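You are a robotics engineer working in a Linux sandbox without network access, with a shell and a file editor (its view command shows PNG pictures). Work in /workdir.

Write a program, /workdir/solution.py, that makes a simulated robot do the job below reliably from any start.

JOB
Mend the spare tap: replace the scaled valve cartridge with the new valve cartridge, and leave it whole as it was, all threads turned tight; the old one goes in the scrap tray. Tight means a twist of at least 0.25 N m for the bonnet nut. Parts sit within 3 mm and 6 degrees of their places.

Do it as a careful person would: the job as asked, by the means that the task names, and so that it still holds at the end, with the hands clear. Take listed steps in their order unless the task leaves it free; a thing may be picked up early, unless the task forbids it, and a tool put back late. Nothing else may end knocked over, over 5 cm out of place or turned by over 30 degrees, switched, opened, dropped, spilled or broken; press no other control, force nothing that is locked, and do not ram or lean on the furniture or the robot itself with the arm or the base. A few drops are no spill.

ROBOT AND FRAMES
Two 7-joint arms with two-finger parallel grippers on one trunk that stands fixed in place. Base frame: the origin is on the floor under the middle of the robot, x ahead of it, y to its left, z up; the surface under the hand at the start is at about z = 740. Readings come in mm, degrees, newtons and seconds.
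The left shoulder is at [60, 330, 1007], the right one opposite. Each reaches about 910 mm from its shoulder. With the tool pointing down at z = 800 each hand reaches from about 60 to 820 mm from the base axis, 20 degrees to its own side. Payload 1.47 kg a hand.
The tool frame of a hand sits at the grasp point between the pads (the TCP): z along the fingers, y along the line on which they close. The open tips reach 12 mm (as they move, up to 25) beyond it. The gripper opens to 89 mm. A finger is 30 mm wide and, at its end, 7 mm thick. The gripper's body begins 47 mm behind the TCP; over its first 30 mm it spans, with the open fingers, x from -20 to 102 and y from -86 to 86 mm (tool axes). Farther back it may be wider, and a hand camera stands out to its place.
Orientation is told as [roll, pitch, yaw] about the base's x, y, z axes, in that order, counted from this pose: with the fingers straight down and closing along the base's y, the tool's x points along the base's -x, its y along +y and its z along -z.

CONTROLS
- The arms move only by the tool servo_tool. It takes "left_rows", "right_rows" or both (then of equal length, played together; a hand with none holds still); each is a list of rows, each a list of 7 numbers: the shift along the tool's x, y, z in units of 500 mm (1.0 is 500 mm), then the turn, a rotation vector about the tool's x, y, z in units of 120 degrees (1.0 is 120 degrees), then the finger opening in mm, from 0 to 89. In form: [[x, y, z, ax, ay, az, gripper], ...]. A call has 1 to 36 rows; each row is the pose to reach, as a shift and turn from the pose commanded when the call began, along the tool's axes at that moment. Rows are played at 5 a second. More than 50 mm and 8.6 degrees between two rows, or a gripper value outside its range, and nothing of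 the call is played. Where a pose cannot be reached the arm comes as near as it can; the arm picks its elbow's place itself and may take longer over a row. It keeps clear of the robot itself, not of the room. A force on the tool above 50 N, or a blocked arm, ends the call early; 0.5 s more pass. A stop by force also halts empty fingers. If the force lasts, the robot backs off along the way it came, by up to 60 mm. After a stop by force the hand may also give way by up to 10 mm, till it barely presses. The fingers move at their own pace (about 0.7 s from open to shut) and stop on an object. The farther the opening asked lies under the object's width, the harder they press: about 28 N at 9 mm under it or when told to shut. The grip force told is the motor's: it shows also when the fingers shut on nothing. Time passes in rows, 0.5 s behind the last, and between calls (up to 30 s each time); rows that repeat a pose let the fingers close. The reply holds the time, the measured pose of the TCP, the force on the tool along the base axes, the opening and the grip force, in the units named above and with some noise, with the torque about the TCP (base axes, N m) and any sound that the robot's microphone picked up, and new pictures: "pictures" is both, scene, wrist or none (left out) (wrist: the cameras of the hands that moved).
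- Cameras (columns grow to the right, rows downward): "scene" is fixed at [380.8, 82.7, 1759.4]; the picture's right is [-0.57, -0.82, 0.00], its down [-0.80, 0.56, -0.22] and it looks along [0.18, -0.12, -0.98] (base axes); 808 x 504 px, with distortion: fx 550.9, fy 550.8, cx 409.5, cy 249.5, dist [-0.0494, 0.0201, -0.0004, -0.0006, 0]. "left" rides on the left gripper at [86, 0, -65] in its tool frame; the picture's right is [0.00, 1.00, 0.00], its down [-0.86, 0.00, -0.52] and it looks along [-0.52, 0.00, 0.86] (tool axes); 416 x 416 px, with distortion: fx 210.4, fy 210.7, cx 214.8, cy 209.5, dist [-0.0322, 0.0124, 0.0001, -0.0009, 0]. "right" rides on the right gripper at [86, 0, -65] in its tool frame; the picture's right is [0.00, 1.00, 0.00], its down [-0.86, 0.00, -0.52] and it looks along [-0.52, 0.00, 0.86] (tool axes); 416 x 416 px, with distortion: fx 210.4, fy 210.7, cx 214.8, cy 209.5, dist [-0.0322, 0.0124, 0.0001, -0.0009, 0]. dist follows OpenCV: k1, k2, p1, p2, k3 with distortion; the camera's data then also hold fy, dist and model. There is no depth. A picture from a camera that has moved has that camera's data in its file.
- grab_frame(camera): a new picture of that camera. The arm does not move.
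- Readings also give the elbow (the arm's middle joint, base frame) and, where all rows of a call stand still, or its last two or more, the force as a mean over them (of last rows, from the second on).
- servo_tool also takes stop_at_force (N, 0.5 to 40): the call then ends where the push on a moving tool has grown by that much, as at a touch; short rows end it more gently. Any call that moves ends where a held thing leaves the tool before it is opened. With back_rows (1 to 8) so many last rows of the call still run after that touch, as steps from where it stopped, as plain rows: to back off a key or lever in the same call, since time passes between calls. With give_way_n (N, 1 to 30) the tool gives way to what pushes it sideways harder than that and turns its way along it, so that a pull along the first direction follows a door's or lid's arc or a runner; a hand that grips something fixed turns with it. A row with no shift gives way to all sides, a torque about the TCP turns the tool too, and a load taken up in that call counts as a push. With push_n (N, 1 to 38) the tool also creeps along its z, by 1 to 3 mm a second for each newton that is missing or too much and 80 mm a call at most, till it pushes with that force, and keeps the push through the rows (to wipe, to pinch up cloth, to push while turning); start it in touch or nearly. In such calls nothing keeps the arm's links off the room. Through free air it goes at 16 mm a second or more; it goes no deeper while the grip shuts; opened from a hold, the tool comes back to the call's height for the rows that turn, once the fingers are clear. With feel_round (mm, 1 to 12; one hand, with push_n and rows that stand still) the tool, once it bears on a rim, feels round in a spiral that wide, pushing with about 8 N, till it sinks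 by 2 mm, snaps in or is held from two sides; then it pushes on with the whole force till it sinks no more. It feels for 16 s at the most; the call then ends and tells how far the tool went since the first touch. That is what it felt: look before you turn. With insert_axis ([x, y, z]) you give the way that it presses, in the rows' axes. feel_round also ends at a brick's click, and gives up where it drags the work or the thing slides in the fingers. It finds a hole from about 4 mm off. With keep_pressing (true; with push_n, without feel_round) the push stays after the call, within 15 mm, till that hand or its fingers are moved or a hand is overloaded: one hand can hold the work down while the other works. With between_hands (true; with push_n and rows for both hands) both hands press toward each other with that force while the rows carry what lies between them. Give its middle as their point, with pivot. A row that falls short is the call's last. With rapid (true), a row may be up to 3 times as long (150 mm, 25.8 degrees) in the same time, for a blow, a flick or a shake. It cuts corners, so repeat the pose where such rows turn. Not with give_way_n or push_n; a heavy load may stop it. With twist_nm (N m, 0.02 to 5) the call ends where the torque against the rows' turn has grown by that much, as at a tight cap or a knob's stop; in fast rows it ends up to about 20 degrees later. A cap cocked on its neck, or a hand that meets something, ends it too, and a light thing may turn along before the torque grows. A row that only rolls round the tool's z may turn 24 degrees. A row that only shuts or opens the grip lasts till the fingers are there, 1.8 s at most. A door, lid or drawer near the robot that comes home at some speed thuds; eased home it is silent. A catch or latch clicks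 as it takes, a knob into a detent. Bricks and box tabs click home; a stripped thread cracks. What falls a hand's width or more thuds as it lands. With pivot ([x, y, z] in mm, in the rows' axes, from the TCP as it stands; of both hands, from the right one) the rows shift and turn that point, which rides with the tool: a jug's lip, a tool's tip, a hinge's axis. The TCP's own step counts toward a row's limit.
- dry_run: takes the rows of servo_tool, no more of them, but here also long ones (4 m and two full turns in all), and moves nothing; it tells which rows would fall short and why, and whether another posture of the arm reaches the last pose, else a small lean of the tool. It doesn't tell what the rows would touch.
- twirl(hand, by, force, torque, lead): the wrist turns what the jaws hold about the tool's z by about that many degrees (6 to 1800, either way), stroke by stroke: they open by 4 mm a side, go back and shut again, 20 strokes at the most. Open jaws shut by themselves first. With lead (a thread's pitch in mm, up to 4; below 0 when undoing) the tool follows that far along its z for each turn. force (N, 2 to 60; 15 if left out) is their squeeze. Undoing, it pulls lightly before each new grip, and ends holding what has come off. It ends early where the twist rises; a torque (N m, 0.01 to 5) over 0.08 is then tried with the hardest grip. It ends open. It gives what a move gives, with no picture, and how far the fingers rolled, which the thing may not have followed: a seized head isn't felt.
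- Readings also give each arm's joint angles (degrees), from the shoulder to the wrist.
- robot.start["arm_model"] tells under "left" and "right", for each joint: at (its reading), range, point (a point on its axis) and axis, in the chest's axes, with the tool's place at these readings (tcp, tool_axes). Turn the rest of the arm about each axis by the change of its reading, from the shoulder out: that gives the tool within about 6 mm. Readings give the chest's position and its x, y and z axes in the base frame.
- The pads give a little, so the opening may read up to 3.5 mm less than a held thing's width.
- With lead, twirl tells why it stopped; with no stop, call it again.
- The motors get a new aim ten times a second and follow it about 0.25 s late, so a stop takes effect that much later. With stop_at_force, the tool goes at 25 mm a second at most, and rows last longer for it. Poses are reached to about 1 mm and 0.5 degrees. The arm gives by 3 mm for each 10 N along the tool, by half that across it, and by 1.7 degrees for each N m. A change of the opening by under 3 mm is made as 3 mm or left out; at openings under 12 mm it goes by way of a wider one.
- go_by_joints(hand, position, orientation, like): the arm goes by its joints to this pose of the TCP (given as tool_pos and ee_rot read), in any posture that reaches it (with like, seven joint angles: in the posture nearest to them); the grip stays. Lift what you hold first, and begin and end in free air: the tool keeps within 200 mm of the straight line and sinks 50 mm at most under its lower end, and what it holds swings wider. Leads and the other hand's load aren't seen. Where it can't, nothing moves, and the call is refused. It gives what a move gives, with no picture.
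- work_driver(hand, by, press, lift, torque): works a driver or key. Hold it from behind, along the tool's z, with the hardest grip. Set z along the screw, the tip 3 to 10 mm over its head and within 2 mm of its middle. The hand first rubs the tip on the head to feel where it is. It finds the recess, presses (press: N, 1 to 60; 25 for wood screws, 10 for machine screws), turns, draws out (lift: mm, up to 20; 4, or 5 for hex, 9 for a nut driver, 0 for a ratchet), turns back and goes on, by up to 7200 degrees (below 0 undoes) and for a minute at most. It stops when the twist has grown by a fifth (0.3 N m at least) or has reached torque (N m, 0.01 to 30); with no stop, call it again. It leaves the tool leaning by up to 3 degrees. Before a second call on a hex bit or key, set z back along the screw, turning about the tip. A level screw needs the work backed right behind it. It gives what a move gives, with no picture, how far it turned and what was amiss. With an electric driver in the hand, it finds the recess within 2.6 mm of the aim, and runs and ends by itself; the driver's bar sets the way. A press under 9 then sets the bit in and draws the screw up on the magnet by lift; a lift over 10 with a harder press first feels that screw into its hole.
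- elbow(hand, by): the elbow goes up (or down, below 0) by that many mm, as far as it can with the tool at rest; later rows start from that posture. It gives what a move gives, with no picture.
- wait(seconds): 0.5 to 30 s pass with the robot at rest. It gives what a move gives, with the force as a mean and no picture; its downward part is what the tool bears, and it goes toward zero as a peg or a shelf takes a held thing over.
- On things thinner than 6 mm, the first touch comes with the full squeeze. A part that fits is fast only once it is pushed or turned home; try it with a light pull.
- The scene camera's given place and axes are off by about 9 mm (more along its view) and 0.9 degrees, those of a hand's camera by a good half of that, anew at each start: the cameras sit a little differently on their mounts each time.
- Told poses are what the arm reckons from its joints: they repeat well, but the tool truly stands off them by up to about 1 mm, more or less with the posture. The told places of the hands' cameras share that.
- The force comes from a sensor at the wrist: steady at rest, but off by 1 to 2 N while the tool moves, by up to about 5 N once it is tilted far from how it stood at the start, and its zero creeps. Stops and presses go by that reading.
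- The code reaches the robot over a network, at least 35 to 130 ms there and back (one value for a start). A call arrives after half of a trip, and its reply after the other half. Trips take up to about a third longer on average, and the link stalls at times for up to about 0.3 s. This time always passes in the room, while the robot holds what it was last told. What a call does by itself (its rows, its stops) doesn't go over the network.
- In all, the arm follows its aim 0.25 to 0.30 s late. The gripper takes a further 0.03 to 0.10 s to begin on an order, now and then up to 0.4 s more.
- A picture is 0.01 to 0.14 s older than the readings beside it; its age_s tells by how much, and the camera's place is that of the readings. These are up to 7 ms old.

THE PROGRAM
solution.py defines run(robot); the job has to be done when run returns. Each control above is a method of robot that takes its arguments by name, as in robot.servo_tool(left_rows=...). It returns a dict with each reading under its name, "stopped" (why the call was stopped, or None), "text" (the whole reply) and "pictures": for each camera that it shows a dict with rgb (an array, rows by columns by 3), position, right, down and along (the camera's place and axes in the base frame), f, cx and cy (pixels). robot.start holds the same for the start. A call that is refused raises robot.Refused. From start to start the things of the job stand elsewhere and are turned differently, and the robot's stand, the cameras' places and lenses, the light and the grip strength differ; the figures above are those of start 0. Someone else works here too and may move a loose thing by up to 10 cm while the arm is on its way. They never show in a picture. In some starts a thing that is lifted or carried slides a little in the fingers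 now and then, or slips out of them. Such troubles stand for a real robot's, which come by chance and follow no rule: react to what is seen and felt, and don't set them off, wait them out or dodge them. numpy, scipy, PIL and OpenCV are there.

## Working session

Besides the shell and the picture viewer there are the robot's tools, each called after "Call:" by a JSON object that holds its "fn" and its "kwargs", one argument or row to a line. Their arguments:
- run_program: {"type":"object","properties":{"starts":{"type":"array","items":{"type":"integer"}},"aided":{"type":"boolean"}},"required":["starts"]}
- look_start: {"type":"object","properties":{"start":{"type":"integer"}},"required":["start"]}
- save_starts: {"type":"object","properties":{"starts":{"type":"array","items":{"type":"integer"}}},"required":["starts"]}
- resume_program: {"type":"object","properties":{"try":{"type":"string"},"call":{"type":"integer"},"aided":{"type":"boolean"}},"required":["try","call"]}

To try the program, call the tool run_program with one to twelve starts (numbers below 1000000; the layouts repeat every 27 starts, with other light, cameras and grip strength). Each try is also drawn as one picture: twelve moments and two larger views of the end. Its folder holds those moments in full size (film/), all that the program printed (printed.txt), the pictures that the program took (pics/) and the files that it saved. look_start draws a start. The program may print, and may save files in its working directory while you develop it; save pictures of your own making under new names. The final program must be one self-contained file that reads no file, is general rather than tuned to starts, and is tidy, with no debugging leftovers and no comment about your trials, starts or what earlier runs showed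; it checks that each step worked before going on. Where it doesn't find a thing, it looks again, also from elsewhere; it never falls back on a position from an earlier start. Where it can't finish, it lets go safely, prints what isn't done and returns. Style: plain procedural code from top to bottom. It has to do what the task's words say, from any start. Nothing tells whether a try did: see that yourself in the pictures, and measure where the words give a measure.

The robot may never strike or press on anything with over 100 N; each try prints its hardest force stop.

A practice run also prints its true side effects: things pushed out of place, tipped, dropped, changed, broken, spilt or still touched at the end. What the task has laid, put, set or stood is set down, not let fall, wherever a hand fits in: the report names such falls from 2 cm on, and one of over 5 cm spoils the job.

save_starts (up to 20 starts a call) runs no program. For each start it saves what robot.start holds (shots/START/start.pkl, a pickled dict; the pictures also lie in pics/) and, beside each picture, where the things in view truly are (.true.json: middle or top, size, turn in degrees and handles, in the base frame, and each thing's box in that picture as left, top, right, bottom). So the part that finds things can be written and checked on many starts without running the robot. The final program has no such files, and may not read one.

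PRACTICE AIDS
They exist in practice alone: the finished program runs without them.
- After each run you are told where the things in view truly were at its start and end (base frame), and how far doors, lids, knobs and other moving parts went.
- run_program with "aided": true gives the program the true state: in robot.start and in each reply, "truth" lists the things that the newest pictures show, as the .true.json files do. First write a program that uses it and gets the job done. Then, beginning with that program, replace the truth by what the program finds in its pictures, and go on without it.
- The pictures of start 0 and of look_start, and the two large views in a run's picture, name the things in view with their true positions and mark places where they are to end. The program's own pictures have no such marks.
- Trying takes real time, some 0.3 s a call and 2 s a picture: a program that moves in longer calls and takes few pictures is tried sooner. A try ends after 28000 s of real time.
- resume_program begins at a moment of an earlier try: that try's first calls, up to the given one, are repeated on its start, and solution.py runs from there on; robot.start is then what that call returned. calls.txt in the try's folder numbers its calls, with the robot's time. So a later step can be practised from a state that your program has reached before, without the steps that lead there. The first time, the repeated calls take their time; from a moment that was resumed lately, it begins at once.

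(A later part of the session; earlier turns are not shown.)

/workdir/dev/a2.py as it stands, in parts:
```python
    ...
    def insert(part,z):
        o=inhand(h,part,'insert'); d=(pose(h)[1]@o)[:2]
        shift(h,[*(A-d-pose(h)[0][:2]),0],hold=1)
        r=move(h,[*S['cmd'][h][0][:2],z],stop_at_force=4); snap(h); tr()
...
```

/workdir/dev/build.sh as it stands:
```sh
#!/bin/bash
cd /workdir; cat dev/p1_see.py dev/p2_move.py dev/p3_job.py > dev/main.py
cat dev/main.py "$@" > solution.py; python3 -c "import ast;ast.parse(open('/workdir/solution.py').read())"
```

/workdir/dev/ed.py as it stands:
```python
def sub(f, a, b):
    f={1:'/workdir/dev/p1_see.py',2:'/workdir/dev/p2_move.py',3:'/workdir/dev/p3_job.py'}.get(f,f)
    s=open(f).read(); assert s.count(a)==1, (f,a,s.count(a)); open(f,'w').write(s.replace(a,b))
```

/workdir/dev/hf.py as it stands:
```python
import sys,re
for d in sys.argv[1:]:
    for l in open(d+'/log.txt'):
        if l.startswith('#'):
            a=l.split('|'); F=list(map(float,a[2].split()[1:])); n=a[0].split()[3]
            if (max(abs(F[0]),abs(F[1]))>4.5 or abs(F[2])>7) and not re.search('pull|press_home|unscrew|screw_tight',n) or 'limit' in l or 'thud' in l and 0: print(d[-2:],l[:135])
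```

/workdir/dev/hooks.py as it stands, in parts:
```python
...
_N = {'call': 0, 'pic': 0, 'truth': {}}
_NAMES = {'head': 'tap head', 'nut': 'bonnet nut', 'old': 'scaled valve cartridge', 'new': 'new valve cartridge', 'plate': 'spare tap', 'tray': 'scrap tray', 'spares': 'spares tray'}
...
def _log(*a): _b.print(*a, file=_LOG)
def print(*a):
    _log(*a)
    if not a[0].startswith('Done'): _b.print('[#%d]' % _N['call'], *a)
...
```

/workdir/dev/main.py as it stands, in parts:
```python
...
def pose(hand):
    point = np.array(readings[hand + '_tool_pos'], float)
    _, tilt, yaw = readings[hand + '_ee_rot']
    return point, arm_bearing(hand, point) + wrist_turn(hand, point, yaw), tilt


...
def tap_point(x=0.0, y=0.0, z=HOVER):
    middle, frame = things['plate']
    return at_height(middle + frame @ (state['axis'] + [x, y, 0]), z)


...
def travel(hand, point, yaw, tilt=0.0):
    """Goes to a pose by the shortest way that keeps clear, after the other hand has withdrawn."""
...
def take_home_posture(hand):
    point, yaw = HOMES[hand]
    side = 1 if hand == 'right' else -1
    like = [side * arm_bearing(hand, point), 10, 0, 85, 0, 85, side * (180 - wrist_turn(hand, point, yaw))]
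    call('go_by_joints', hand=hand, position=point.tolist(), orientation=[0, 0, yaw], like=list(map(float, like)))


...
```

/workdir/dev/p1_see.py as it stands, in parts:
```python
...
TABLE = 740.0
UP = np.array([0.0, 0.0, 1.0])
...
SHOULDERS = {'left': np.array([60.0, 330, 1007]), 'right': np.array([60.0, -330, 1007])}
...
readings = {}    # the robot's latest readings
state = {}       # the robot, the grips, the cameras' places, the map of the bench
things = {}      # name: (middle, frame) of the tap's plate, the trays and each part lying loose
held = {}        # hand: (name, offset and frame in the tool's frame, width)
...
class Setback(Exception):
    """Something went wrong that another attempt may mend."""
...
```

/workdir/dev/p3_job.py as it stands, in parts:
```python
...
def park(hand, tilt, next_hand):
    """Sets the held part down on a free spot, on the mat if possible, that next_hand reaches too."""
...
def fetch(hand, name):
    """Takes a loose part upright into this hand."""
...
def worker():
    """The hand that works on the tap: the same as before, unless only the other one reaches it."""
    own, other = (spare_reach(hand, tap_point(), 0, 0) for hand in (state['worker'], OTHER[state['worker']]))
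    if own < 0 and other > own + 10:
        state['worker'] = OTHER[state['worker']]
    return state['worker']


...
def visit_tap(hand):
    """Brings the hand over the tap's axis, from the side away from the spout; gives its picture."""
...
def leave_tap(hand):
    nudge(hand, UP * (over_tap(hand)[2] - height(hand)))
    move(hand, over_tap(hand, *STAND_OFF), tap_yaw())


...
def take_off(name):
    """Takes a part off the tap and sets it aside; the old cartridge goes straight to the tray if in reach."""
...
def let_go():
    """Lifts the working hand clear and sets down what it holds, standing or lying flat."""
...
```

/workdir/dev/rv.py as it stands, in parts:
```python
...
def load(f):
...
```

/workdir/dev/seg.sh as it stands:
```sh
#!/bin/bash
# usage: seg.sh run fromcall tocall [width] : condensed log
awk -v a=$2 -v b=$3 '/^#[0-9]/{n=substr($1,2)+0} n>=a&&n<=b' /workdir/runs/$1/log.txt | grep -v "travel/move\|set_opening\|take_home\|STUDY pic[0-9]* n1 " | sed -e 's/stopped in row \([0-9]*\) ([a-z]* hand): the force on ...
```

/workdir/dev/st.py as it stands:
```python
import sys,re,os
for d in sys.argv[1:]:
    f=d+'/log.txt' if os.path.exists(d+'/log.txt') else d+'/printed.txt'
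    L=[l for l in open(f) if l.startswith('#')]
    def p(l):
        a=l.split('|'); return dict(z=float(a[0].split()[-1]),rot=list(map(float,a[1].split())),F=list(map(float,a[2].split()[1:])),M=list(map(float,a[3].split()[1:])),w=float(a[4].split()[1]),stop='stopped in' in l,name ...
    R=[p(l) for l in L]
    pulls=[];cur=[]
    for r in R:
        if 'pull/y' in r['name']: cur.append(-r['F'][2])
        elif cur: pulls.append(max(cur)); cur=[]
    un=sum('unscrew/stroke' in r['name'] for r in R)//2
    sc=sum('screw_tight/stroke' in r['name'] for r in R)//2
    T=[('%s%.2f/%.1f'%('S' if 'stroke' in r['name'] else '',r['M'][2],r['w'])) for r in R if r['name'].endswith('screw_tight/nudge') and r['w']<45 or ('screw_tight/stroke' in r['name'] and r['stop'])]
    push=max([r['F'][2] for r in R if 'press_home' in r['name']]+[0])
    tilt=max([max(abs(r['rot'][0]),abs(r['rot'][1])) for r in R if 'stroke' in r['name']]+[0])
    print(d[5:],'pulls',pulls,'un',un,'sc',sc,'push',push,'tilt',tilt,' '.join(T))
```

Call:
{"fn": "run_program", "kwargs": {
  "starts": [100,101,102,103,104,105,106,107,108,109,110,111],
  "aided": true
}}

```text
start 100: the program ran to its end; ended at 496 s after 278 calls; force stops 0; side effects: none; picture: runs/031_start100/film.png
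truly, at the start (base frame, mm): spare tap middle [585.0, -4.0, 845.0], turned -102.0 degrees; new valve cartridge middle [673.0, -279.0, 772.0], turned 95.0 degrees; tap head middle [585.0, 27.0, 827.0], turned -102.0 degrees; scrap top [747.0, 209.0, 744.0], turned -118.0 degrees; spares tray middle [706.0, -306.0, 746.0], turned -85.0 degrees
truly, at the end (base frame, mm): spare tap middle [585.0, -4.0, 845.0], turned -102.0 degrees; bonnet nut middle [586.0, 27.0, 822.0], turned -86.0 degrees; tap head middle [586.0, 27.0, 827.0], turned -95.0 degrees; scaled valve cartridge middle [740.0, 205.0, 772.0], turned 170.0 degrees; scrap top [747.0, 209.0, 744.0], turned -118.0 degrees; red tea towel middle [736.0, 426.0, 762.0], its own corners [[776.0, 408.0, 741.0], [831.0, 339.0, 784.0], [676.0, 401.0, 741.0], [736.0, 543.0, 741.0]], 21% lying open; spares tray middle [705.0, -307.0, 746.0], turned -85.0 degrees

start 101: the program ran to its end; ended at 612 s after 340 calls; force stops 0; side effects: none; picture: runs/031_start101/film.png
truly, at the start (base frame, mm): spare tap middle [601.0, 73.0, 845.0], turned -92.0 degrees; new valve cartridge middle [634.0, -224.0, 772.0], turned 78.0 degrees; tap head middle [596.0, 103.0, 827.0], turned -92.0 degrees; scrap top [617.0, 268.0, 744.0], turned -78.0 degrees; spares tray middle [658.0, -259.0, 746.0], turned -102.0 degrees; scrap tray middle [617.0, 268.0, 755.0], turned -78.0 degrees
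truly, at the end (base frame, mm): spare tap middle [601.0, 73.0, 845.0], turned -92.0 degrees; tap head middle [596.0, 103.0, 827.0], turned 74.0 degrees; scaled valve cartridge middle [617.0, 267.0, 772.0], turned 178.0 degrees; scrap top [617.0, 268.0, 744.0], turned -78.0 degrees; red tea towel middle [686.0, 476.0, 762.0], its own corners [[726.0, 458.0, 741.0], [781.0, 389.0, 784.0], [626.0, 451.0, 741.0], [686.0, 593.0, 741.0]], 21% lying open; scrap tray middle [617.0, 268.0, 755.0], turned -78.0 degrees; spares tray middle [656.0, -260.0, 746.0], turned -102.0 degrees
[#22] Setback: the tap head slipped out of the fingers.

start 102: the program ran to its end; ended at 512 s after 297 calls; force stops 0; side effects: none; picture: runs/031_start102/film.png
truly, at the start (base frame, mm): spare tap middle [626.0, -120.0, 845.0], turned -103.0 degrees; new valve cartridge middle [624.0, -375.0, 772.0], turned 91.0 degrees; tap head middle [626.0, -90.0, 827.0], turned -103.0 degrees; scrap top [671.0, 79.0, 744.0], turned -78.0 degrees; scrap tray middle [671.0, 79.0, 755.0], turned -78.0 degrees; red tea towel middle [686.0, 326.0, 762.0], its own corners [[726.0, 308.0, 741.0], [781.0, 239.0, 784.0], [626.0, 301.0, 741.0], [687.0, 443.0, 741.0]], 21% lying open
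truly, at the end (base frame, mm): spare tap middle [626.0, -120.0, 845.0], turned -103.0 degrees; bonnet nut middle [626.0, -89.0, 822.0], turned -97.0 degrees; tap head middle [626.0, -89.0, 827.0], turned -103.0 degrees; scaled valve cartridge middle [670.0, 80.0, 772.0], turned 157.0 degrees; scrap top [671.0, 79.0, 744.0], turned -78.0 degrees; spares tray middle [654.0, -404.0, 746.0], turned -89.0 degrees; red tea towel middle [686.0, 326.0, 762.0], its own corners [[726.0, 308.0, 741.0], [781.0, 239.0, 784.0], [626.0, 301.0, 741.0], [687.0, 443.0, 741.0]], 21% lying open

start 103: the program ran to its end; ended at 578 s after 340 calls; force stops 0; side effects: none; picture: runs/031_start103/film.png
truly, at the start (base frame, mm): spare tap middle [628.0, -3.0, 845.0], turned -66.0 degrees; new valve cartridge middle [676.0, -264.0, 772.0], turned 86.0 degrees; tap head middle [610.0, 22.0, 827.0], turned -66.0 degrees; scrap top [838.0, 192.0, 744.0], turned -95.0 degrees
truly, at the end (base frame, mm): spare tap middle [628.0, -3.0, 845.0], turned -66.0 degrees; tap head middle [610.0, 22.0, 827.0], turned -63.0 degrees; scaled valve cartridge middle [835.0, 186.0, 772.0], turned -24.0 degrees; scrap top [838.0, 192.0, 744.0], turned -95.0 degrees; red tea towel middle [736.0, 426.0, 762.0], its own corners [[776.0, 408.0, 741.0], [831.0, 339.0, 784.0], [676.0, 401.0, 741.0], [736.0, 543.0, 741.0]], 21% lying open; spares tray middle [703.0, -296.0, 746.0], turned -94.0 degrees
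[#96] Setback: the bonnet nut slipped out of the fingers.
[#292] Setback: the tap head slipped out of the fingers.

start 104: the program ran to its end; ended at 522 s after 304 calls; force stops 0; side effects: none; picture: runs/031_start104/film.png
truly, at the start (base frame, mm): spare tap middle [616.0, -180.0, 845.0], turned -41.0 degrees; new valve cartridge middle [642.0, -419.0, 772.0], turned 100.0 degrees; tap head middle [589.0, -165.0, 827.0], turned -41.0 degrees; scrap top [681.0, 51.0, 744.0], turned -65.0 degrees; scrap tray middle [681.0, 51.0, 755.0], turned -65.0 degrees
truly, at the end (base frame, mm): spare tap middle [616.0, -180.0, 845.0], turned -41.0 degrees; bonnet nut middle [589.0, -165.0, 822.0], turned -48.0 degrees; tap head middle [589.0, -165.0, 827.0], turned -41.0 degrees; scaled valve cartridge middle [678.0, 50.0, 772.0], turned 79.0 degrees; scrap top [681.0, 51.0, 744.0], turned -65.0 degrees; spares tray middle [677.0, -443.0, 746.0], turned -79.0 degrees; red tea towel middle [686.0, 275.0, 762.0], its own corners [[727.0, 257.0, 741.0], [781.0, 188.0, 784.0], [626.0, 251.0, 741.0], [687.0, 392.0, 741.0]], 21% lying open
[#138] Setback: the scrap tray is not where it was.

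start 105: the program ran to its end; ended at 508 s after 307 calls; force stops 0; side effects: none; picture: runs/031_start105/film.png
truly, at the start (base frame, mm): spare tap middle [700.0, -138.0, 845.0], turned -101.0 degrees; new valve cartridge middle [627.0, -368.0, 772.0], turned 88.0 degrees; tap head middle [699.0, -107.0, 827.0], turned -101.0 degrees; scrap top [678.0, 120.0, 744.0], turned -90.0 degrees; scrap tray middle [678.0, 120.0, 755.0], turned -90.0 degrees; red tea towel middle [686.0, 326.0, 762.0], its own corners [[726.0, 308.0, 741.0], [781.0, 239.0, 784.0], [626.0, 301.0, 741.0], [687.0, 443.0, 741.0]], 21% lying open
truly, at the end (base frame, mm): spare tap middle [700.0, -138.0, 845.0], turned -101.0 degrees; tap head middle [699.0, -107.0, 827.0], turned -100.0 degrees; scaled valve cartridge middle [676.0, 128.0, 772.0], turned 173.0 degrees; scrap top [678.0, 120.0, 744.0], turned -90.0 degrees; spares tray middle [656.0, -399.0, 746.0], turned -92.0 degrees; red tea towel middle [686.0, 326.0, 762.0], its own corners [[726.0, 308.0, 741.0], [781.0, 239.0, 784.0], [626.0, 301.0, 741.0], [687.0, 443.0, 741.0]], 21% lying open

start 106: the program ran to its end; ended at 526 s after 303 calls; force stops 0; side effects: none; picture: runs/031_start106/film.png
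truly, at the start (base frame, mm): spare tap middle [519.0, -23.0, 845.0], turned -84.0 degrees; new valve cartridge middle [589.0, -275.0, 772.0], turned 84.0 degrees; tap head middle [509.0, 6.0, 827.0], turned -84.0 degrees; scrap top [592.0, 214.0, 744.0], turned -69.0 degrees; scrap tray middle [592.0, 214.0, 755.0], turned -69.0 degrees; red tea towel middle [636.0, 426.0, 762.0], its own corners [[676.0, 408.0, 741.0], [731.0, 338.0, 784.0], [576.0, 401.0, 741.0], [636.0, 543.0, 741.0]], 21% lying open
truly, at the end (base frame, mm): spare tap middle [518.0, -23.0, 845.0], turned -83.0 degrees; bonnet nut middle [508.0, 6.0, 822.0], turned 29.0 degrees; tap head middle [508.0, 6.0, 827.0], turned -87.0 degrees; scaled valve cartridge middle [590.0, 213.0, 772.0], turned -154.0 degrees; scrap top [592.0, 214.0, 744.0], turned -69.0 degrees; red tea towel middle [636.0, 426.0, 762.0], its own corners [[676.0, 408.0, 741.0], [731.0, 338.0, 784.0], [576.0, 401.0, 741.0], [636.0, 543.0, 741.0]], 21% lying open; spares tray middle [615.0, -308.0, 746.0], turned -96.0 degrees; scrap tray middle [592.0, 214.0, 755.0], turned -69.0 degrees
[#96] Setback: the bonnet nut slipped out of the fingers.

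start 107: the program ran to its end; ended at 542 s after 295 calls; force stops 0; side effects: none; picture: runs/031_start107/film.png
truly, at the start (base frame, mm): spare tap middle [548.0, -3.0, 845.0], turned -57.0 degrees; new valve cartridge middle [585.0, -275.0, 772.0], turned 90.0 degrees; tap head middle [526.0, 19.0, 827.0], turned -57.0 degrees; scrap top [713.0, 221.0, 744.0], turned -126.0 degrees; spares tray middle [615.0, -305.0, 746.0], turned -90.0 degrees
truly, at the end (base frame, mm): spare tap middle [548.0, -3.0, 845.0], turned -56.0 degrees; tap head middle [526.0, 19.0, 827.0], turned -57.0 degrees; scaled valve cartridge middle [712.0, 219.0, 772.0], turned 140.0 degrees; scrap top [713.0, 221.0, 744.0], turned -126.0 degrees; red tea towel middle [636.0, 426.0, 762.0], its own corners [[676.0, 408.0, 741.0], [731.0, 338.0, 784.0], [576.0, 401.0, 741.0], [636.0, 543.0, 741.0]], 21% lying open; spares tray middle [615.0, -305.0, 746.0], turned -90.0 degrees; scrap tray middle [713.0, 221.0, 755.0], turned -126.0 degrees

start 108: the program ran to its end; ended at 550 s after 306 calls; force stops 0; side effects: none; picture: runs/031_start108/film.png
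truly, at the start (base frame, mm): spare tap middle [472.0, -13.0, 845.0], turned -128.0 degrees; new valve cartridge middle [593.0, -256.0, 772.0], turned 80.0 degrees; tap head middle [486.0, 15.0, 827.0], turned -128.0 degrees; scrap top [670.0, 215.0, 744.0], turned -70.0 degrees; scrap tray middle [670.0, 215.0, 755.0], turned -70.0 degrees; red tea towel middle [636.0, 426.0, 762.0], its own corners [[676.0, 408.0, 741.0], [731.0, 338.0, 784.0], [576.0, 401.0, 741.0], [636.0, 543.0, 741.0]], 21% lying open
truly, at the end (base frame, mm): spare tap middle [472.0, -13.0, 845.0], turned -128.0 degrees; bonnet nut middle [486.0, 15.0, 822.0], turned 67.0 degrees; tap head middle [486.0, 15.0, 827.0], turned -127.0 degrees; scaled valve cartridge middle [668.0, 214.0, 772.0], turned 168.0 degrees; scrap top [670.0, 215.0, 744.0], turned -70.0 degrees; red tea towel middle [636.0, 426.0, 762.0], its own corners [[676.0, 408.0, 741.0], [731.0, 338.0, 784.0], [576.0, 401.0, 741.0], [636.0, 543.0, 741.0]], 21% lying open; spares tray middle [617.0, -291.0, 746.0], turned -100.0 degrees; scrap tray middle [670.0, 215.0, 755.0], turned -70.0 degrees
[#192] Setback: the bonnet nut is not where it was.

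start 109: the program ran to its end; ended at 552 s after 314 calls; force stops 0; side effects: none; picture: runs/031_start109/film.png
truly, at the start (base frame, mm): spare tap middle [659.0, -142.0, 845.0], turned -109.0 degrees; new valve cartridge middle [686.0, -407.0, 772.0], turned 97.0 degrees; tap head middle [662.0, -111.0, 827.0], turned -109.0 degrees; scrap top [783.0, 74.0, 744.0], turned -100.0 degrees
truly, at the end (base frame, mm): spare tap middle [659.0, -142.0, 845.0], turned -109.0 degrees; tap head middle [662.0, -111.0, 827.0], turned -101.0 degrees; scaled valve cartridge middle [779.0, 68.0, 772.0], turned -77.0 degrees; scrap top [783.0, 74.0, 744.0], turned -100.0 degrees; spares tray middle [719.0, -433.0, 746.0], turned -83.0 degrees; red tea towel middle [736.0, 276.0, 762.0], its own corners [[776.0, 258.0, 741.0], [831.0, 189.0, 784.0], [676.0, 251.0, 741.0], [737.0, 393.0, 741.0]], 21% lying open
[#126] Setback: the old cartridge slipped out of the fingers.
[#274] Setback: the tap head has shifted in the fingers.

start 110: the program ran to its end; ended at 533 s after 309 calls; force stops 0; side effects: none; picture: runs/031_start110/film.png
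truly, at the start (base frame, mm): spare tap middle [703.0, -281.0, 845.0], turned -133.0 degrees; new valve cartridge middle [649.0, -518.0, 772.0], turned 88.0 degrees; tap head middle [719.0, -254.0, 827.0], turned -133.0 degrees; scrap top [747.0, -22.0, 744.0], turned -91.0 degrees; red tea towel middle [686.0, 176.0, 762.0], its own corners [[726.0, 158.0, 741.0], [781.0, 89.0, 784.0], [626.0, 151.0, 741.0], [687.0, 293.0, 741.0]], 21% lying open
truly, at the end (base frame, mm): spare tap middle [703.0, -281.0, 845.0], turned -133.0 degrees; new valve cartridge middle [719.0, -255.0, 820.0], turned 87.0 degrees; tap head middle [719.0, -254.0, 827.0], turned -133.0 degrees; scaled valve cartridge middle [743.0, -24.0, 772.0], turned -33.0 degrees; scrap top [747.0, -22.0, 744.0], turned -91.0 degrees; spares tray middle [678.0, -548.0, 746.0], turned -92.0 degrees; red tea towel middle [686.0, 176.0, 762.0], its own corners [[726.0, 158.0, 741.0], [781.0, 89.0, 784.0], [626.0, 151.0, 741.0], [687.0, 293.0, 741.0]], 21% lying open
[#102] Setback: the bonnet nut slipped out of the fingers.
[#307] While withdrawing: it found no way there; nothing moved.

start 111: the program ran to its end; ended at 541 s after 313 calls; force stops 0; side effects: none; picture: runs/031_start111/film.png
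truly, at the start (base frame, mm): spare tap middle [612.0, -83.0, 845.0], turned -82.0 degrees; new valve cartridge middle [681.0, -379.0, 772.0], turned 96.0 degrees; tap head middle [601.0, -54.0, 827.0], turned -82.0 degrees; scrap top [840.0, 88.0, 744.0], turned -87.0 degrees
truly, at the end (base frame, mm): spare tap middle [612.0, -83.0, 845.0], turned -82.0 degrees; tap head middle [601.0, -54.0, 827.0], turned -81.0 degrees; scaled valve cartridge middle [838.0, 84.0, 772.0], turned -41.0 degrees; scrap top [840.0, 88.0, 744.0], turned -87.0 degrees; spares tray middle [713.0, -405.0, 746.0], turned -84.0 degrees; red tea towel middle [736.0, 326.0, 762.0], its own corners [[776.0, 308.0, 741.0], [831.0, 239.0, 784.0], [676.0, 301.0, 741.0], [737.0, 443.0, 741.0]], 21% lying open
[#195] Setback: the bonnet nut slipped out of the fingers.
```

```bash
cd /workdir; python3 dev/st.py runs/031_* | cut -c1-60; python3 dev/hf.py runs/031_* | cut -c1-200 | tail; echo; dev/seg.sh 031_start104 136 146 170; echo; tail -8 runs/031_start110/log.txt | cut -c1-200; echo; grep "FIT.* head " runs/031_start100/log.txt | grep -v "plate\|nut\|old\|new\|tray" | cut -c1-170
```

```text
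031_start100 pulls [13.9, 1.2, 15.6] un 11 sc 11 push 18.4 t
031_start101 pulls [12.2, 1.2, 12.7] un 11 sc 11 push 16.9 t
031_start102 pulls [13.4, 1.1, 14.9] un 11 sc 11 push 15.9 t
031_start103 pulls [13.4, 1.1, 1.5, 12.7] un 12 sc 11 push 2
031_start104 pulls [16.8, 1.6, 15.4] un 13 sc 13 push 20.7 t
031_start105 pulls [13.2, 1.1, 16.5] un 11 sc 11 push 19.8 t
031_start106 pulls [12.0, 1.3, 1.4, 12.0] un 12 sc 11 push 1
031_start107 pulls [8.8, 1.2, 9.2] un 11 sc 11 push 17.6 til
031_start108 pulls [9.3, 1.1, 10.7] un 11 sc 11 push 15.8 ti
031_start109 pulls [13.2, 1.2, 15.5] un 11 sc 11 push 17.4 t
031_start110 pulls [17.4, 1.4, 15.0] un 11 sc 11 push 24.0 t
031_start111 pulls [13.3, 1.3, 9.2] un 12 sc 11 push 22.2 ti
04 #41 t70 r extract/take_hold/set_opening 590.1 -168.4 833.1 | 0.1 -0.1 -42.0 |F 4.8 2.0 0.3 |M -0.25 0.29 -0.02 |w 40.0 27.5  


   FIT pic12 take_off/put_in_tray tray 1.08 [680.7  54.4 770. ] up 1.0 head -67 err [-0.3  3.4 15. ] tt 0 yaw -65.0
Setback: the scrap tray is not where it was.
#140 t237 r set_down/lower/nudge 500.2 -39.5 789.4 | 0.3 0.0 -149.4 |F -0.1 -0.5 -0.5 |w 24.8 28.1  STOP
#141 t238 r set_down/lower/nudge 500.3 -39.3 789.4 | 0.3 0.0 -149.4 |F 0.0 -0.5 -0.2 |w 24.8 27.7  STOP
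#143 t240 r park/set_down/nudge 499.7 -39.8 859.2 | 0.2 -0.1 -149.5 |F -0.3 0.3 -0.5 |w 39.6 0.1  
   FIT pic13 park/set_down/recheck old 1.65 [501.4 -37.4 768. ] up 1.0 head -59 err [ 1.4 -0.4  0. ] tt 0 yaw -149.0

#303 t521 r put_on/leave_tap/nudge 715.6 -255.1 922.5 | 0.1 0.0 -132.7 |F -0.2 -0.4 -0.4 |M 0.06 -0.03 -0.01 |w 0.0 21.1  
#304 t523 r put_on/leave_tap/move 660.9 -147.4 929.8 | 0.2 0.0 -132.9 |F -0.2 -0.6 -0.5 |M 0.07 -0.02 -0.01 |w 0.0 21.5  
Done: press the tap head on.
#305 t524 r let_go/set_opening 661.6 -146.5 929.9 | 0.2 0.0 -132.7 |F -0.3 -0.6 -0.3 |M 0.09 -0.04 -0.01 |w 20.0 0.0  
#306 t528 r rest/travel/move 564.2 -410.5 1069.0 | 0.2 0.1 81.7 |F -0.2 -0.3 -0.3 |M 0.05 -0.01 -0.01 |w 20.0 0.0  J-125 -51 76 88 50 101 55 
#307 t529 r rest/travel/move 549.8 -450.1 1089.4 | -0.2 -0.1 60.0 |F -0.2 -0.5 -0.3 |M 0.06 -0.02 -0.01 |w 20.0 0.0  J-130 -51 73 86 51 104 71 
While withdrawing: it found no way there; nothing moved.
#308 t533 r rest/take_home_posture 550.3 -450.0 1089.5 | 0.1 0.0 60.1 |F -0.1 -0.5 -0.2 |M 0.08 -0.02 -0.01 |w 20.0 0.1  J-14 5 0 90 0 84 106 

   FIT pic2 survey/calibrate pads 0.82 [ 554.5  449.  1089.1] up -1.0 head 120 
   FIT pic3 survey/calibrate pads 0.80 [ 549.2 -454.5 1087.9] up -1.0 head -120 
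   FIT pic1 survey/find_tap head 1.36 [560.2  39.8 827. ] up 1.0 head 0 err [-24.8  12.8   0. ] truth tilt 0 yaw -102.0
   FIT pic1 survey/find_tap head 0.51 [547.2 -16.9 827. ] up 1.0 head 0 err [-37.8 -43.9   0. ] truth tilt 0 yaw -102.0
   FIT pic5 take_off/extract/learn_axis head 1.34 [584.8  26.9 827. ] up 1.0 head 0 err [-0.2 -0.1  0. ] truth tilt 0 yaw -102.0
   FIT pic6 park/set_down/recheck head 1.34 [438.7 120.5 769.1] up 1.0 head -13 err [-2.3 -0.5  0.1] truth tilt 0 yaw -102.0
   FIT pic26 fetch/pick/recheck head 1.37 [439.9 119.8 769.1] up 1.0 head -13 err [-1.1 -1.2  0.1] truth tilt 0 yaw -102.0
   FIT pic27 fetch/pick/recheck head 1.57 [439.8 121.7 769.1] up 1.0 head -13 err [-1.2  0.7  0.1] truth tilt 0 yaw -102.0
```

```bash
cd /workdir; tail -32 runs/031_start100/log.txt | sed -e 's/stopped in row \([0-9]*\).*/STOP \1/' | cut -c1-230 | grep -v travel | sed -n 6,24p; echo; grep "FIT.*tray" runs/031_start104/log.txt | cut -c1-150; grep " J" runs/031_start110/log.txt | awk '{for(i=1;i<=NF;i++) if($i~/^J/) print $1,$3,$4,$5,$6,$7,$11,$i,$(i+1),$(i+2),$(i+3),$(i+4),$(i+5),$(i+6)}' | tail -16; ls runs/031_start104/*tray*.pkl
```

```text
#254 t460 r put_on/lower_onto_tap/move 585.0 25.3 900.0 | -0.2 -0.2 -102.9 |F -0.3 0.4 -0.4 |M -0.06 -0.06 0.0 |w 50.8 27.4  
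#255 t461 r put_on/lower_onto_tap/move 585.6 23.9 899.8 | -0.1 -0.2 -102.9 |F -0.4 0.6 -0.6 |M -0.09 -0.07 0.0 |w 50.8 27.4  
#256 t462 r put_on/lower_onto_tap/move 585.1 25.3 901.1 | 0.1 0.5 -102.9 |F -0.4 0.6 -0.5 |M -0.09 -0.08 0.0 |w 50.8 27.5  
#257 t462 r put_on/lower_onto_tap/move 585.3 24.8 899.7 | 0.3 0.0 -103.5 |F -0.1 0.7 -0.3 |M -0.09 -0.03 0.0 |w 50.8 27.7  
#258 t463 r put_on/lower_onto_tap/move 585.2 25.0 899.4 | -0.2 -0.2 -102.9 |F -0.2 0.6 -0.3 |M -0.09 -0.04 0.01 |w 50.8 27.2  
#259 t469 r lower_onto_tap/lower/nudge 585.1 24.8 845.2 | -0.2 -0.2 -102.9 |F -0.3 0.8 0.5 |M -0.1 -0.06 0.01 |w 50.8 27.1  STOP 25
#260 t470 r lower_onto_tap/lower/nudge 585.1 24.8 845.2 | -0.1 -0.2 -102.9 |F 0.0 0.9 0.3 |M -0.1 -0.05 0.0 |w 50.8 27.5  STOP 3
#261 t471 r put_on/press_home/set_opening 585.1 24.8 845.2 | -0.1 -0.2 -102.9 |F -0.3 0.6 0.3 |M -0.09 -0.06 0.01 |w 72.0 0.0  
#262 t472 r put_on/press_home/move 585.9 27.3 900.2 | -0.1 -0.1 -102.9 |F -0.2 0.7 0.2 |M -0.11 -0.05 0.0 |w 72.0 0.0  
#263 t473 r put_on/press_home/set_opening 585.8 27.3 899.7 | -0.1 -0.2 -102.9 |F -0.3 0.7 0.1 |M -0.1 -0.06 0.01 |w 0.0 21.9  
#264 t476 r press_home/lower/nudge 585.7 27.3 880.4 | -0.1 -0.2 -102.9 |F -0.1 0.7 0.3 |M -0.07 -0.04 0.0 |w 0.0 22.3  STOP 11
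#265 t477 r press_home/lower/nudge 585.8 27.4 880.4 | -0.2 -0.2 -102.9 |F -0.2 0.6 0.6 |M -0.08 -0.04 0.0 |w 0.0 22.0  STOP 3
#266 t478 r press_home/yield_sideways/nudge 585.9 27.6 880.4 | -0.1 -0.2 -102.9 |F -0.7 0.1 3.0 |M -0.11 0.0 0.0 |w 0.0 22.2  
#267 t479 r press_home/yield_sideways/nudge 586.1 27.8 880.2 | 0.0 -0.2 -103.0 |F -2.2 -1.0 7.1 |M -0.2 0.06 0.0 |w 0.0 22.2  
#268 t480 r press_home/yield_sideways/nudge 585.9 27.6 880.1 | 0.1 -0.1 -102.9 |F -1.6 -0.6 9.0 |M -0.16 0.06 0.0 |w 0.0 21.8  
#269 t481 r press_home/yield_sideways/nudge 586.1 27.7 880.1 | 0.2 -0.1 -103.0 |F -2.6 -1.4 13.0 |M -0.23 0.07 0.0 |w 0.0 22.0  
#270 t482 r press_home/yield_sideways/nudge 585.9 27.7 880.0 | 0.3 0.0 -103.0 |F -2.1 -1.7 15.6 |M -0.27 0.11 0.0 |w 0.0 21.4  
#271 t483 r press_home/yield_sideways/nudge 585.2 27.4 879.0 | 0.4 0.0 -103.0 |F -3.1 -1.5 18.4 |M -0.34 0.1 -0.02 |w 0.0 21.8  heard: snap
#272 t484 r put_on/press_home/nudge 585.1 27.3 879.1 | 0.2 0.2 -102.9 |F 1.9 2.8 5.2 |M -0.09 -0.05 0.0 |w 0.0 22.2  

   FIT pic12 take_off/put_in_tray tray 1.08 [680.7  54.4 770. ] up 1.0 head -67 err [-0.3  3.4 15. ] truth tilt 0 yaw -65.0
   FIT pic17 scrap/put_in_tray tray 1.23 [684.  50. 770.] up 1.0 head -67 err [ 3. -1. 15.] truth tilt 0 yaw -65.0
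   FIT pic18 scrap/put_in_tray tray 1.51 [677.4  49.5 770. ] up 1.0 head -66 err [-3.6 -1.5 15. ] truth tilt 0 yaw -65.0
   FIT pic19 put_in_tray/set_down/recheck old 1.39 [675.7  52.4 772.1] up 1.0 head 160 err [-2.3  2.4  0.1] truth tilt 0 yaw 79.0
#151 r pick/travel/move 420.7 -261.6 900.8 115.9 J-56 -72 77 145 47 61 48
#152 r pick/travel/move 419.2 -260.5 846.8 115.9 J-58 -72 87 147 54 55 49
#159 r put_in_tray/travel/move 581.4 -136.7 899.8 115.9 J-88 -71 91 101 45 69 61
#160 r put_in_tray/travel/move 740.1 -12.7 853.6 -154.8 J-120 -58 128 78 65 39 -34
#162 r set_down/travel/move 742.0 -24.4 851.9 -155.9 J-120 -58 128 79 66 38 -34
#168 r pick/travel/move 695.9 -341.5 1029.4 -133.8 J-152 -47 119 54 40 95 -64
#169 r pick/travel/move 652.7 -517.8 862.7 -133.7 J-157 -51 120 83 45 71 -88
#176 r visit_tap/travel/move 606.2 -382.5 1029.9 -133.3 J-130 -32 105 87 30 83 -72
#177 r visit_tap/travel/move 664.1 -146.2 931.2 -133.8 J-126 -49 119 73 41 79 -50
#198 r pick/travel/move 462.0 -141.8 835.6 -133.0 J-78 -33 99 130 43 52 -53
#205 r visit_tap/travel/move 663.1 -146.3 929.2 -133.1 J-125 -49 118 73 43 80 -51
#272 r pick/travel/move 578.0 -140.7 848.3 -133.4 J-104 -47 110 103 49 65 -57
#279 r visit_tap/travel/move 662.8 -145.9 930.1 -132.9 J-124 -52 114 73 46 82 -53
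#306 r rest/travel/move 564.2 -410.5 1069.0 81.7 J-125 -51 76 88 50 101 55
#307 r rest/travel/move 549.8 -450.1 1089.4 60.0 J-130 -51 73 86 51 104 71
#308 r rest/take_home_posture 550.3 -450.0 1089.5 60.1 J-14 5 0 90 0 84 106
runs/031_start104/012_right_take_off-put_in_tray.pkl
runs/031_start104/017_left_scrap-put_in_tray.pkl
runs/031_start104/018_left_scrap-put_in_tray.pkl
runs/031_start104/019_left_put_in_tray-set_down-recheck.pkl
```

```bash
cd /workdir; cat > /tmp/el.py <<'EOF'
import glob,pickle,sys,numpy as np
for d in sys.argv[1:]:
    rows=[]
    for f in sorted(glob.glob(d+'/*.pkl')):
        D=pickle.load(open(f,'rb')); r=D['r']
        for h in ('left','right'):
            rows.append((r[h+'_elbow'][2],f.split('/')[-1][:3],h,r[h+'_elbow'],r[h+'_tool_pos'],r[h+'_ee_rot'][1:],np.round(r[h+'_joint angles']).astype(int).tolist()))
    print(d[5:],*min(rows)[1:])
EOF
python3 /tmp/el.py runs/031_* runs/020_* runs/030_start6;  grep " J" runs/031_start110/log.txt | awk '{for(i=1;i<=NF;i++) if($i~/^J/) print $1,$3,$4,$5,$6,$7,$10,$11,$i,$(i+1),$(i+2),$(i+3),$(i+4),$(i+5),$(i+6)}' | sed -n 10,24p
```

```text
031_start100 016 left [327.9, 313.9, 1135.0] [739.5, 205.9, 863.4] [-0.1, 169.6] [-1, 55, 22, 54, -19, 74, 8]
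031_start101 037 right [123.0, -48.1, 1078.1] [378.8, 124.1, 839.9] [59.8, 113.7] [81, 67, -21, 50, -23, 108, 132]
031_start102 015 left [312.0, 286.9, 1160.1] [669.3, 65.0, 853.1] [-0.2, 156.9] [3, 50, 33, 68, -27, 69, 13]
031_start103 018 left [329.9, 328.0, 1132.9] [833.3, 186.5, 850.9] [30.1, 169.3] [-4, 55, 22, 68, -30, 31, 16]
031_start104 018 left [322.0, 273.0, 1135.9] [683.5, 49.6, 853.8] [0.0, 155.8] [6, 56, 36, 59, -30, 73, 13]
031_start105 025 right [306.9, -275.0, 1162.9] [700.0, -108.1, 930.6] [-0.1, -100.9] [8, 49, 22, 54, -17, 80, -53]
031_start106 024 right [262.0, -208.0, 1188.9] [421.5, 136.0, 766.1] [0.0, -84.5] [24, 44, 34, 97, -31, 49, -24]
031_start107 015 left [313.0, 275.1, 1154.1] [732.0, 215.4, 854.1] [0.0, 170.3] [14, 50, -7, 61, 5, 69, -2]
031_start108 032 right [261.8, -223.0, 1197.0] [378.7, 141.0, 779.1] [0.1, -128.2] [19, 42, 43, 102, -37, 50, 27]
031_start109 018 left [309.1, 281.0, 1161.9] [777.8, 68.9, 853.6] [30.1, 160.0] [8, 49, 16, 78, -22, 26, 13]
031_start110 018 right [-22.0, -54.9, 1087.0] [421.3, -260.6, 777.3] [29.7, 116.0] [-63, -72, 101, 147, 65, 47, 49]
031_start111 015 left [344.0, 273.0, 1076.1] [844.9, 79.0, 854.5] [30.2, 162.5] [7, 67, 25, 46, -31, 41, 12]
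020_start14 075 left [130.1, 45.9, 1062.1] [484.4, -228.8, 832.7] [60.2, -150.8] [81, 70, -26, 50, -36, 76, 111]
020_start15 032 right [142.1, -58.0, 1096.9] [398.3, 105.2, 835.3] [60.0, 113.6] [75, 62, -11, 56, -32, 106, 136]
020_start16 027 right [348.8, -361.9, 1070.1] [841.3, -225.3, 866.5] [30.4, -123.5] [-13, 70, 41, 42, -16, 56, -52]
020_start17 073 right [351.9, -314.9, 1063.9] [876.1, -212.9, 832.6] [29.6, -173.5] [-1, 70, 22, 44, -29, 40, 13]
030_start6 015 left [326.0, 281.0, 1131.8] [704.6, 85.0, 854.1] [0.2, 159.2] [5, 56, 32, 57, -27, 73, 11]
#107 r overviews/rest/take_home_posture 549.8 -449.8 1090.6 -0.1 60.1 J-12 5 -1 90 0 84 106
#110 r view_of/travel/move 582.5 -361.4 1090.1 0.2 60.1 J-5 9 2 85 0 85 116
#111 r view_of/travel/move 714.9 -171.2 867.6 29.7 113.0 J19 46 5 68 -36 69 105
#113 r view_of/travel/move 719.1 -193.0 949.5 29.7 112.9 J16 41 7 64 -36 76 99
#114 r view_of/travel/move 721.1 -208.5 949.8 11.6 -119.5 J-19 43 42 70 -21 67 -40
#115 r view_of/travel/move 723.1 -219.6 950.0 0.2 -36.7 J-11 53 46 51 -35 86 -120
#117 r view_of/travel/move 459.6 -128.5 873.6 0.1 -168.6 J-17 4 45 129 -4 47 18
#119 r view_of/travel/move 467.6 -120.9 873.5 -0.1 71.7 J-7 6 35 127 -4 47 138
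#122 r visit_tap/travel/move 652.6 -145.8 926.9 0.0 -140.5 J-17 42 51 78 -32 74 -4
#123 r visit_tap/travel/move 662.6 -147.3 929.9 -0.1 -133.2 J-16 44 51 75 -34 76 -11
#144 r set_down/travel/move 420.8 -261.8 859.3 -0.1 -133.6 J-51 -20 62 146 25 46 -54
#150 r pick/travel/move 420.1 -261.3 898.8 0.1 -133.7 J-49 -27 57 142 27 55 -57
#151 r pick/travel/move 420.7 -261.6 900.8 30.2 115.9 J-56 -72 77 145 47 61 48
#152 r pick/travel/move 419.2 -260.5 846.8 29.8 115.9 J-58 -72 87 147 54 55 49
#159 r put_in_tray/travel/move 581.4 -136.7 899.8 30.1 115.9 J-88 -71 91 101 45 69 61
```

```bash
cd /workdir; cat > /tmp/edit7.py <<'EOF'
import sys; sys.path.insert(0,'/workdir/dev')
from ed import sub
sub(3, """    plain = (np.linalg.norm((spots - pose(hand)[0])[:, :2], axis=1) / 2 + 4 * np.maximum(60 - on_mat, 0)
             + 4 * np.maximum(80 - on_bare, 0) + 3 * np.maximum((90 if upright else 130) - room, 0))
""", """    from_hand, *from_shoulders = (np.linalg.norm((spots - point)[:, :2], axis=1)
                                  for point in (pose(hand)[0], *SHOULDERS.values()))
    plain = (from_hand / 2 + 4 * np.maximum(60 - on_mat, 0) + 4 * np.maximum(80 - on_bare, 0)
             + 3 * np.maximum((90 if upright else 130) - room, 0) + 2 * np.maximum(430 - np.minimum(*from_shoulders), 0))
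""")
sub(3, """        if place is None:
            break
        travel(hand, place[0] + 110 * UP, *place[1:])
""", """        if place is None:
            raise Setback(f'the scrap tray is out of the {hand} hand\\'s reach')
        travel(hand, place[0] + 110 * UP, *place[1:])
""")
sub(2, """        take_home_posture(hand)
        state['busy'] = None
""", """        state['busy'] = None
        take_home_posture(hand)
""")
EOF
python3 /tmp/edit7.py; dev/build.sh dev/hooks.py; for d in runs/031_* runs/030_* runs/021_start11; do grep -B1 -A60 "^Setback.*slipped" $d/log.txt | awk -v d=$d '/the held thing left/{printf "%s at %s %s %s %s; ", d, $4,$5,$6,$7} /^Setback.*slipped/{printf "%s %s: ", $3,$4; n=0} /STUDY.* n2 /&&n==0{n=1; $1=$2=$3=""; printf "%s", substr($0,1,60)} /^--/{print ""} END{if(NR)print ""}'; done
```

```text
runs/031_start101 at set_down/travel/move 439.0 139.9 848.6; tap head:    head 0.68 [395.6 109.9 765.5] up 0.0 head -157 err [ 1.6 
runs/031_start103 at extract/leave_tap/nudge 609.6 21.9 930.0; bonnet nut: 
runs/031_start103 at fetch/pick/nudge 459.0 -18.1 849.3; tap head:    head 1.32 [458.9 -16.7 769. ] up 1.0 head 0 err [-0.1 0.3
runs/031_start106 at extract/leave_tap/nudge 509.3 4.7 930.3; bonnet nut: 
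runs/031_start109 at set_down/travel/move 400.0 -19.9 859.5; old cartridge:    old 1.63 [435.6 -24.3 768. ] up 1.0 head 0 err [ 1.6 -0.3
runs/031_start110 at set_down/lower/nudge 460.2 -139.7 809.1; bonnet nut:    nut 1.25 [ 462.1 -140.3 754.5] up 1.0 head 0 err [0.1 0.7
runs/031_start111 at fetch/pick/nudge 421.4 -140.3 836.4; bonnet nut:    nut 1.21 [ 419.3 -135.4 754.5] up 1.0 head 0 err [-0.7 -0
runs/030_start11 at fetch/pick/nudge 459.4 179.4 811.8; bonnet nut:    nut 1.49 [449. 183.4 754.5] up 1.0 head 0 err [-0. 0.4 0.
runs/030_start22 at extract/leave_tap/move 488.6 14.4 929.8; old cartridge:    old 1.29 [506.1 -35.1 752.5] up 0.0 head -28 err [ 0.1 0.
runs/030_start6 at visit_tap/travel/move 497.1 -38.5 892.6; new cartridge:    new 1.60 [478.9 19.8 752.5] up 0.0 head 24 err [ 0.9 0.8 
runs/021_start11 at set_down/travel/move 459.9 41.8 805.1; bonnet nut:    nut 1.50 [470.3 46.8 754.5] up 1.0 head 0 err [ 0.3 -0.2 
```

```bash
cd /workdir/dev; cat > hooks_near.py <<'EOF'

# ---- development: repeated falls over the tap, and recoveries
_rng = np.random.default_rng()
_ARM = {'name': None, 'at': 0}
_play0 = play
def _play(hand, rows, **o):
    f = _sys._getframe(1)
    if hand in held and held[hand][0] == _ARM['name'] and not o and f.f_code.co_name == 'move' and len(rows) > 1 and f.f_back.f_code.co_name == _ARM['in']:
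        name = _ARM['name']; _ARM['name'] = None; w = held[hand][3]
        k = _ARM['at'] % len(rows)
        rows = rows[:k] + [(p, F, w + 5) for p, F, _ in rows[k:k + 2]]
        rows += [(*rows[-1][:2], w + 5), (*rows[-1][:2], 0)]
        _ARM['text'] = '%s %s row %d' % (name, _ARM['in'], k)
    return _play0(hand, rows, **o)
play = _play
def _tour(name):
    hand = worker(); fetch(hand, name); visit_tap(hand); leave_tap(hand); park(hand, 0, hand)
def _mend(name):
    hand = worker()
    if name in mounted: return take_off(name)
    fetch(hand, name); park(hand, 0, hand)
_persist0 = persist
_locate0 = locate
def _locate(name):
    try: _locate0(name)
    finally:
        t = _N['truth'].get(_NAMES[name]); m, F = things['plate']
        if t and 'text' in _ARM and '->' not in _ARM['text']: _ARM['text'] += ' -> %s tilt %s' % (np.round(F.T @ (t['centre'] - tap_point(z=TABLE))).astype(int).tolist(), t['tilt'])
locate = _locate
def _persist(step, name):
    if step is put_on:
        for _ in range(3):
            t0 = readings['clock']; _ARM['name'] = name
            _ARM['in'], _ARM['at'] = [('visit_tap', -1), ('visit_tap', -2), ('visit_tap', -3), ('leave_tap', 0), ('leave_tap', 1)][_rng.integers(5)]
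            try:
                try:
                    while _ARM['name']: _tour(name)
                except Setback as e:
                    _log('Setback', e); _ARM['name'] = None; let_go()
                _persist0(_mend, name)
                print('OK %s, %.0f s' % (_ARM.pop('text', ''), readings['clock'] - t0))
            except Failure as e:
                print('LOST %s: %s' % (_ARM.pop('text', ''), e)); raise
    return _persist0(step, name)
persist = _persist
EOF
./build.sh dev/hooks.py dev/hooks_near.py
```

```text
(no output)
```

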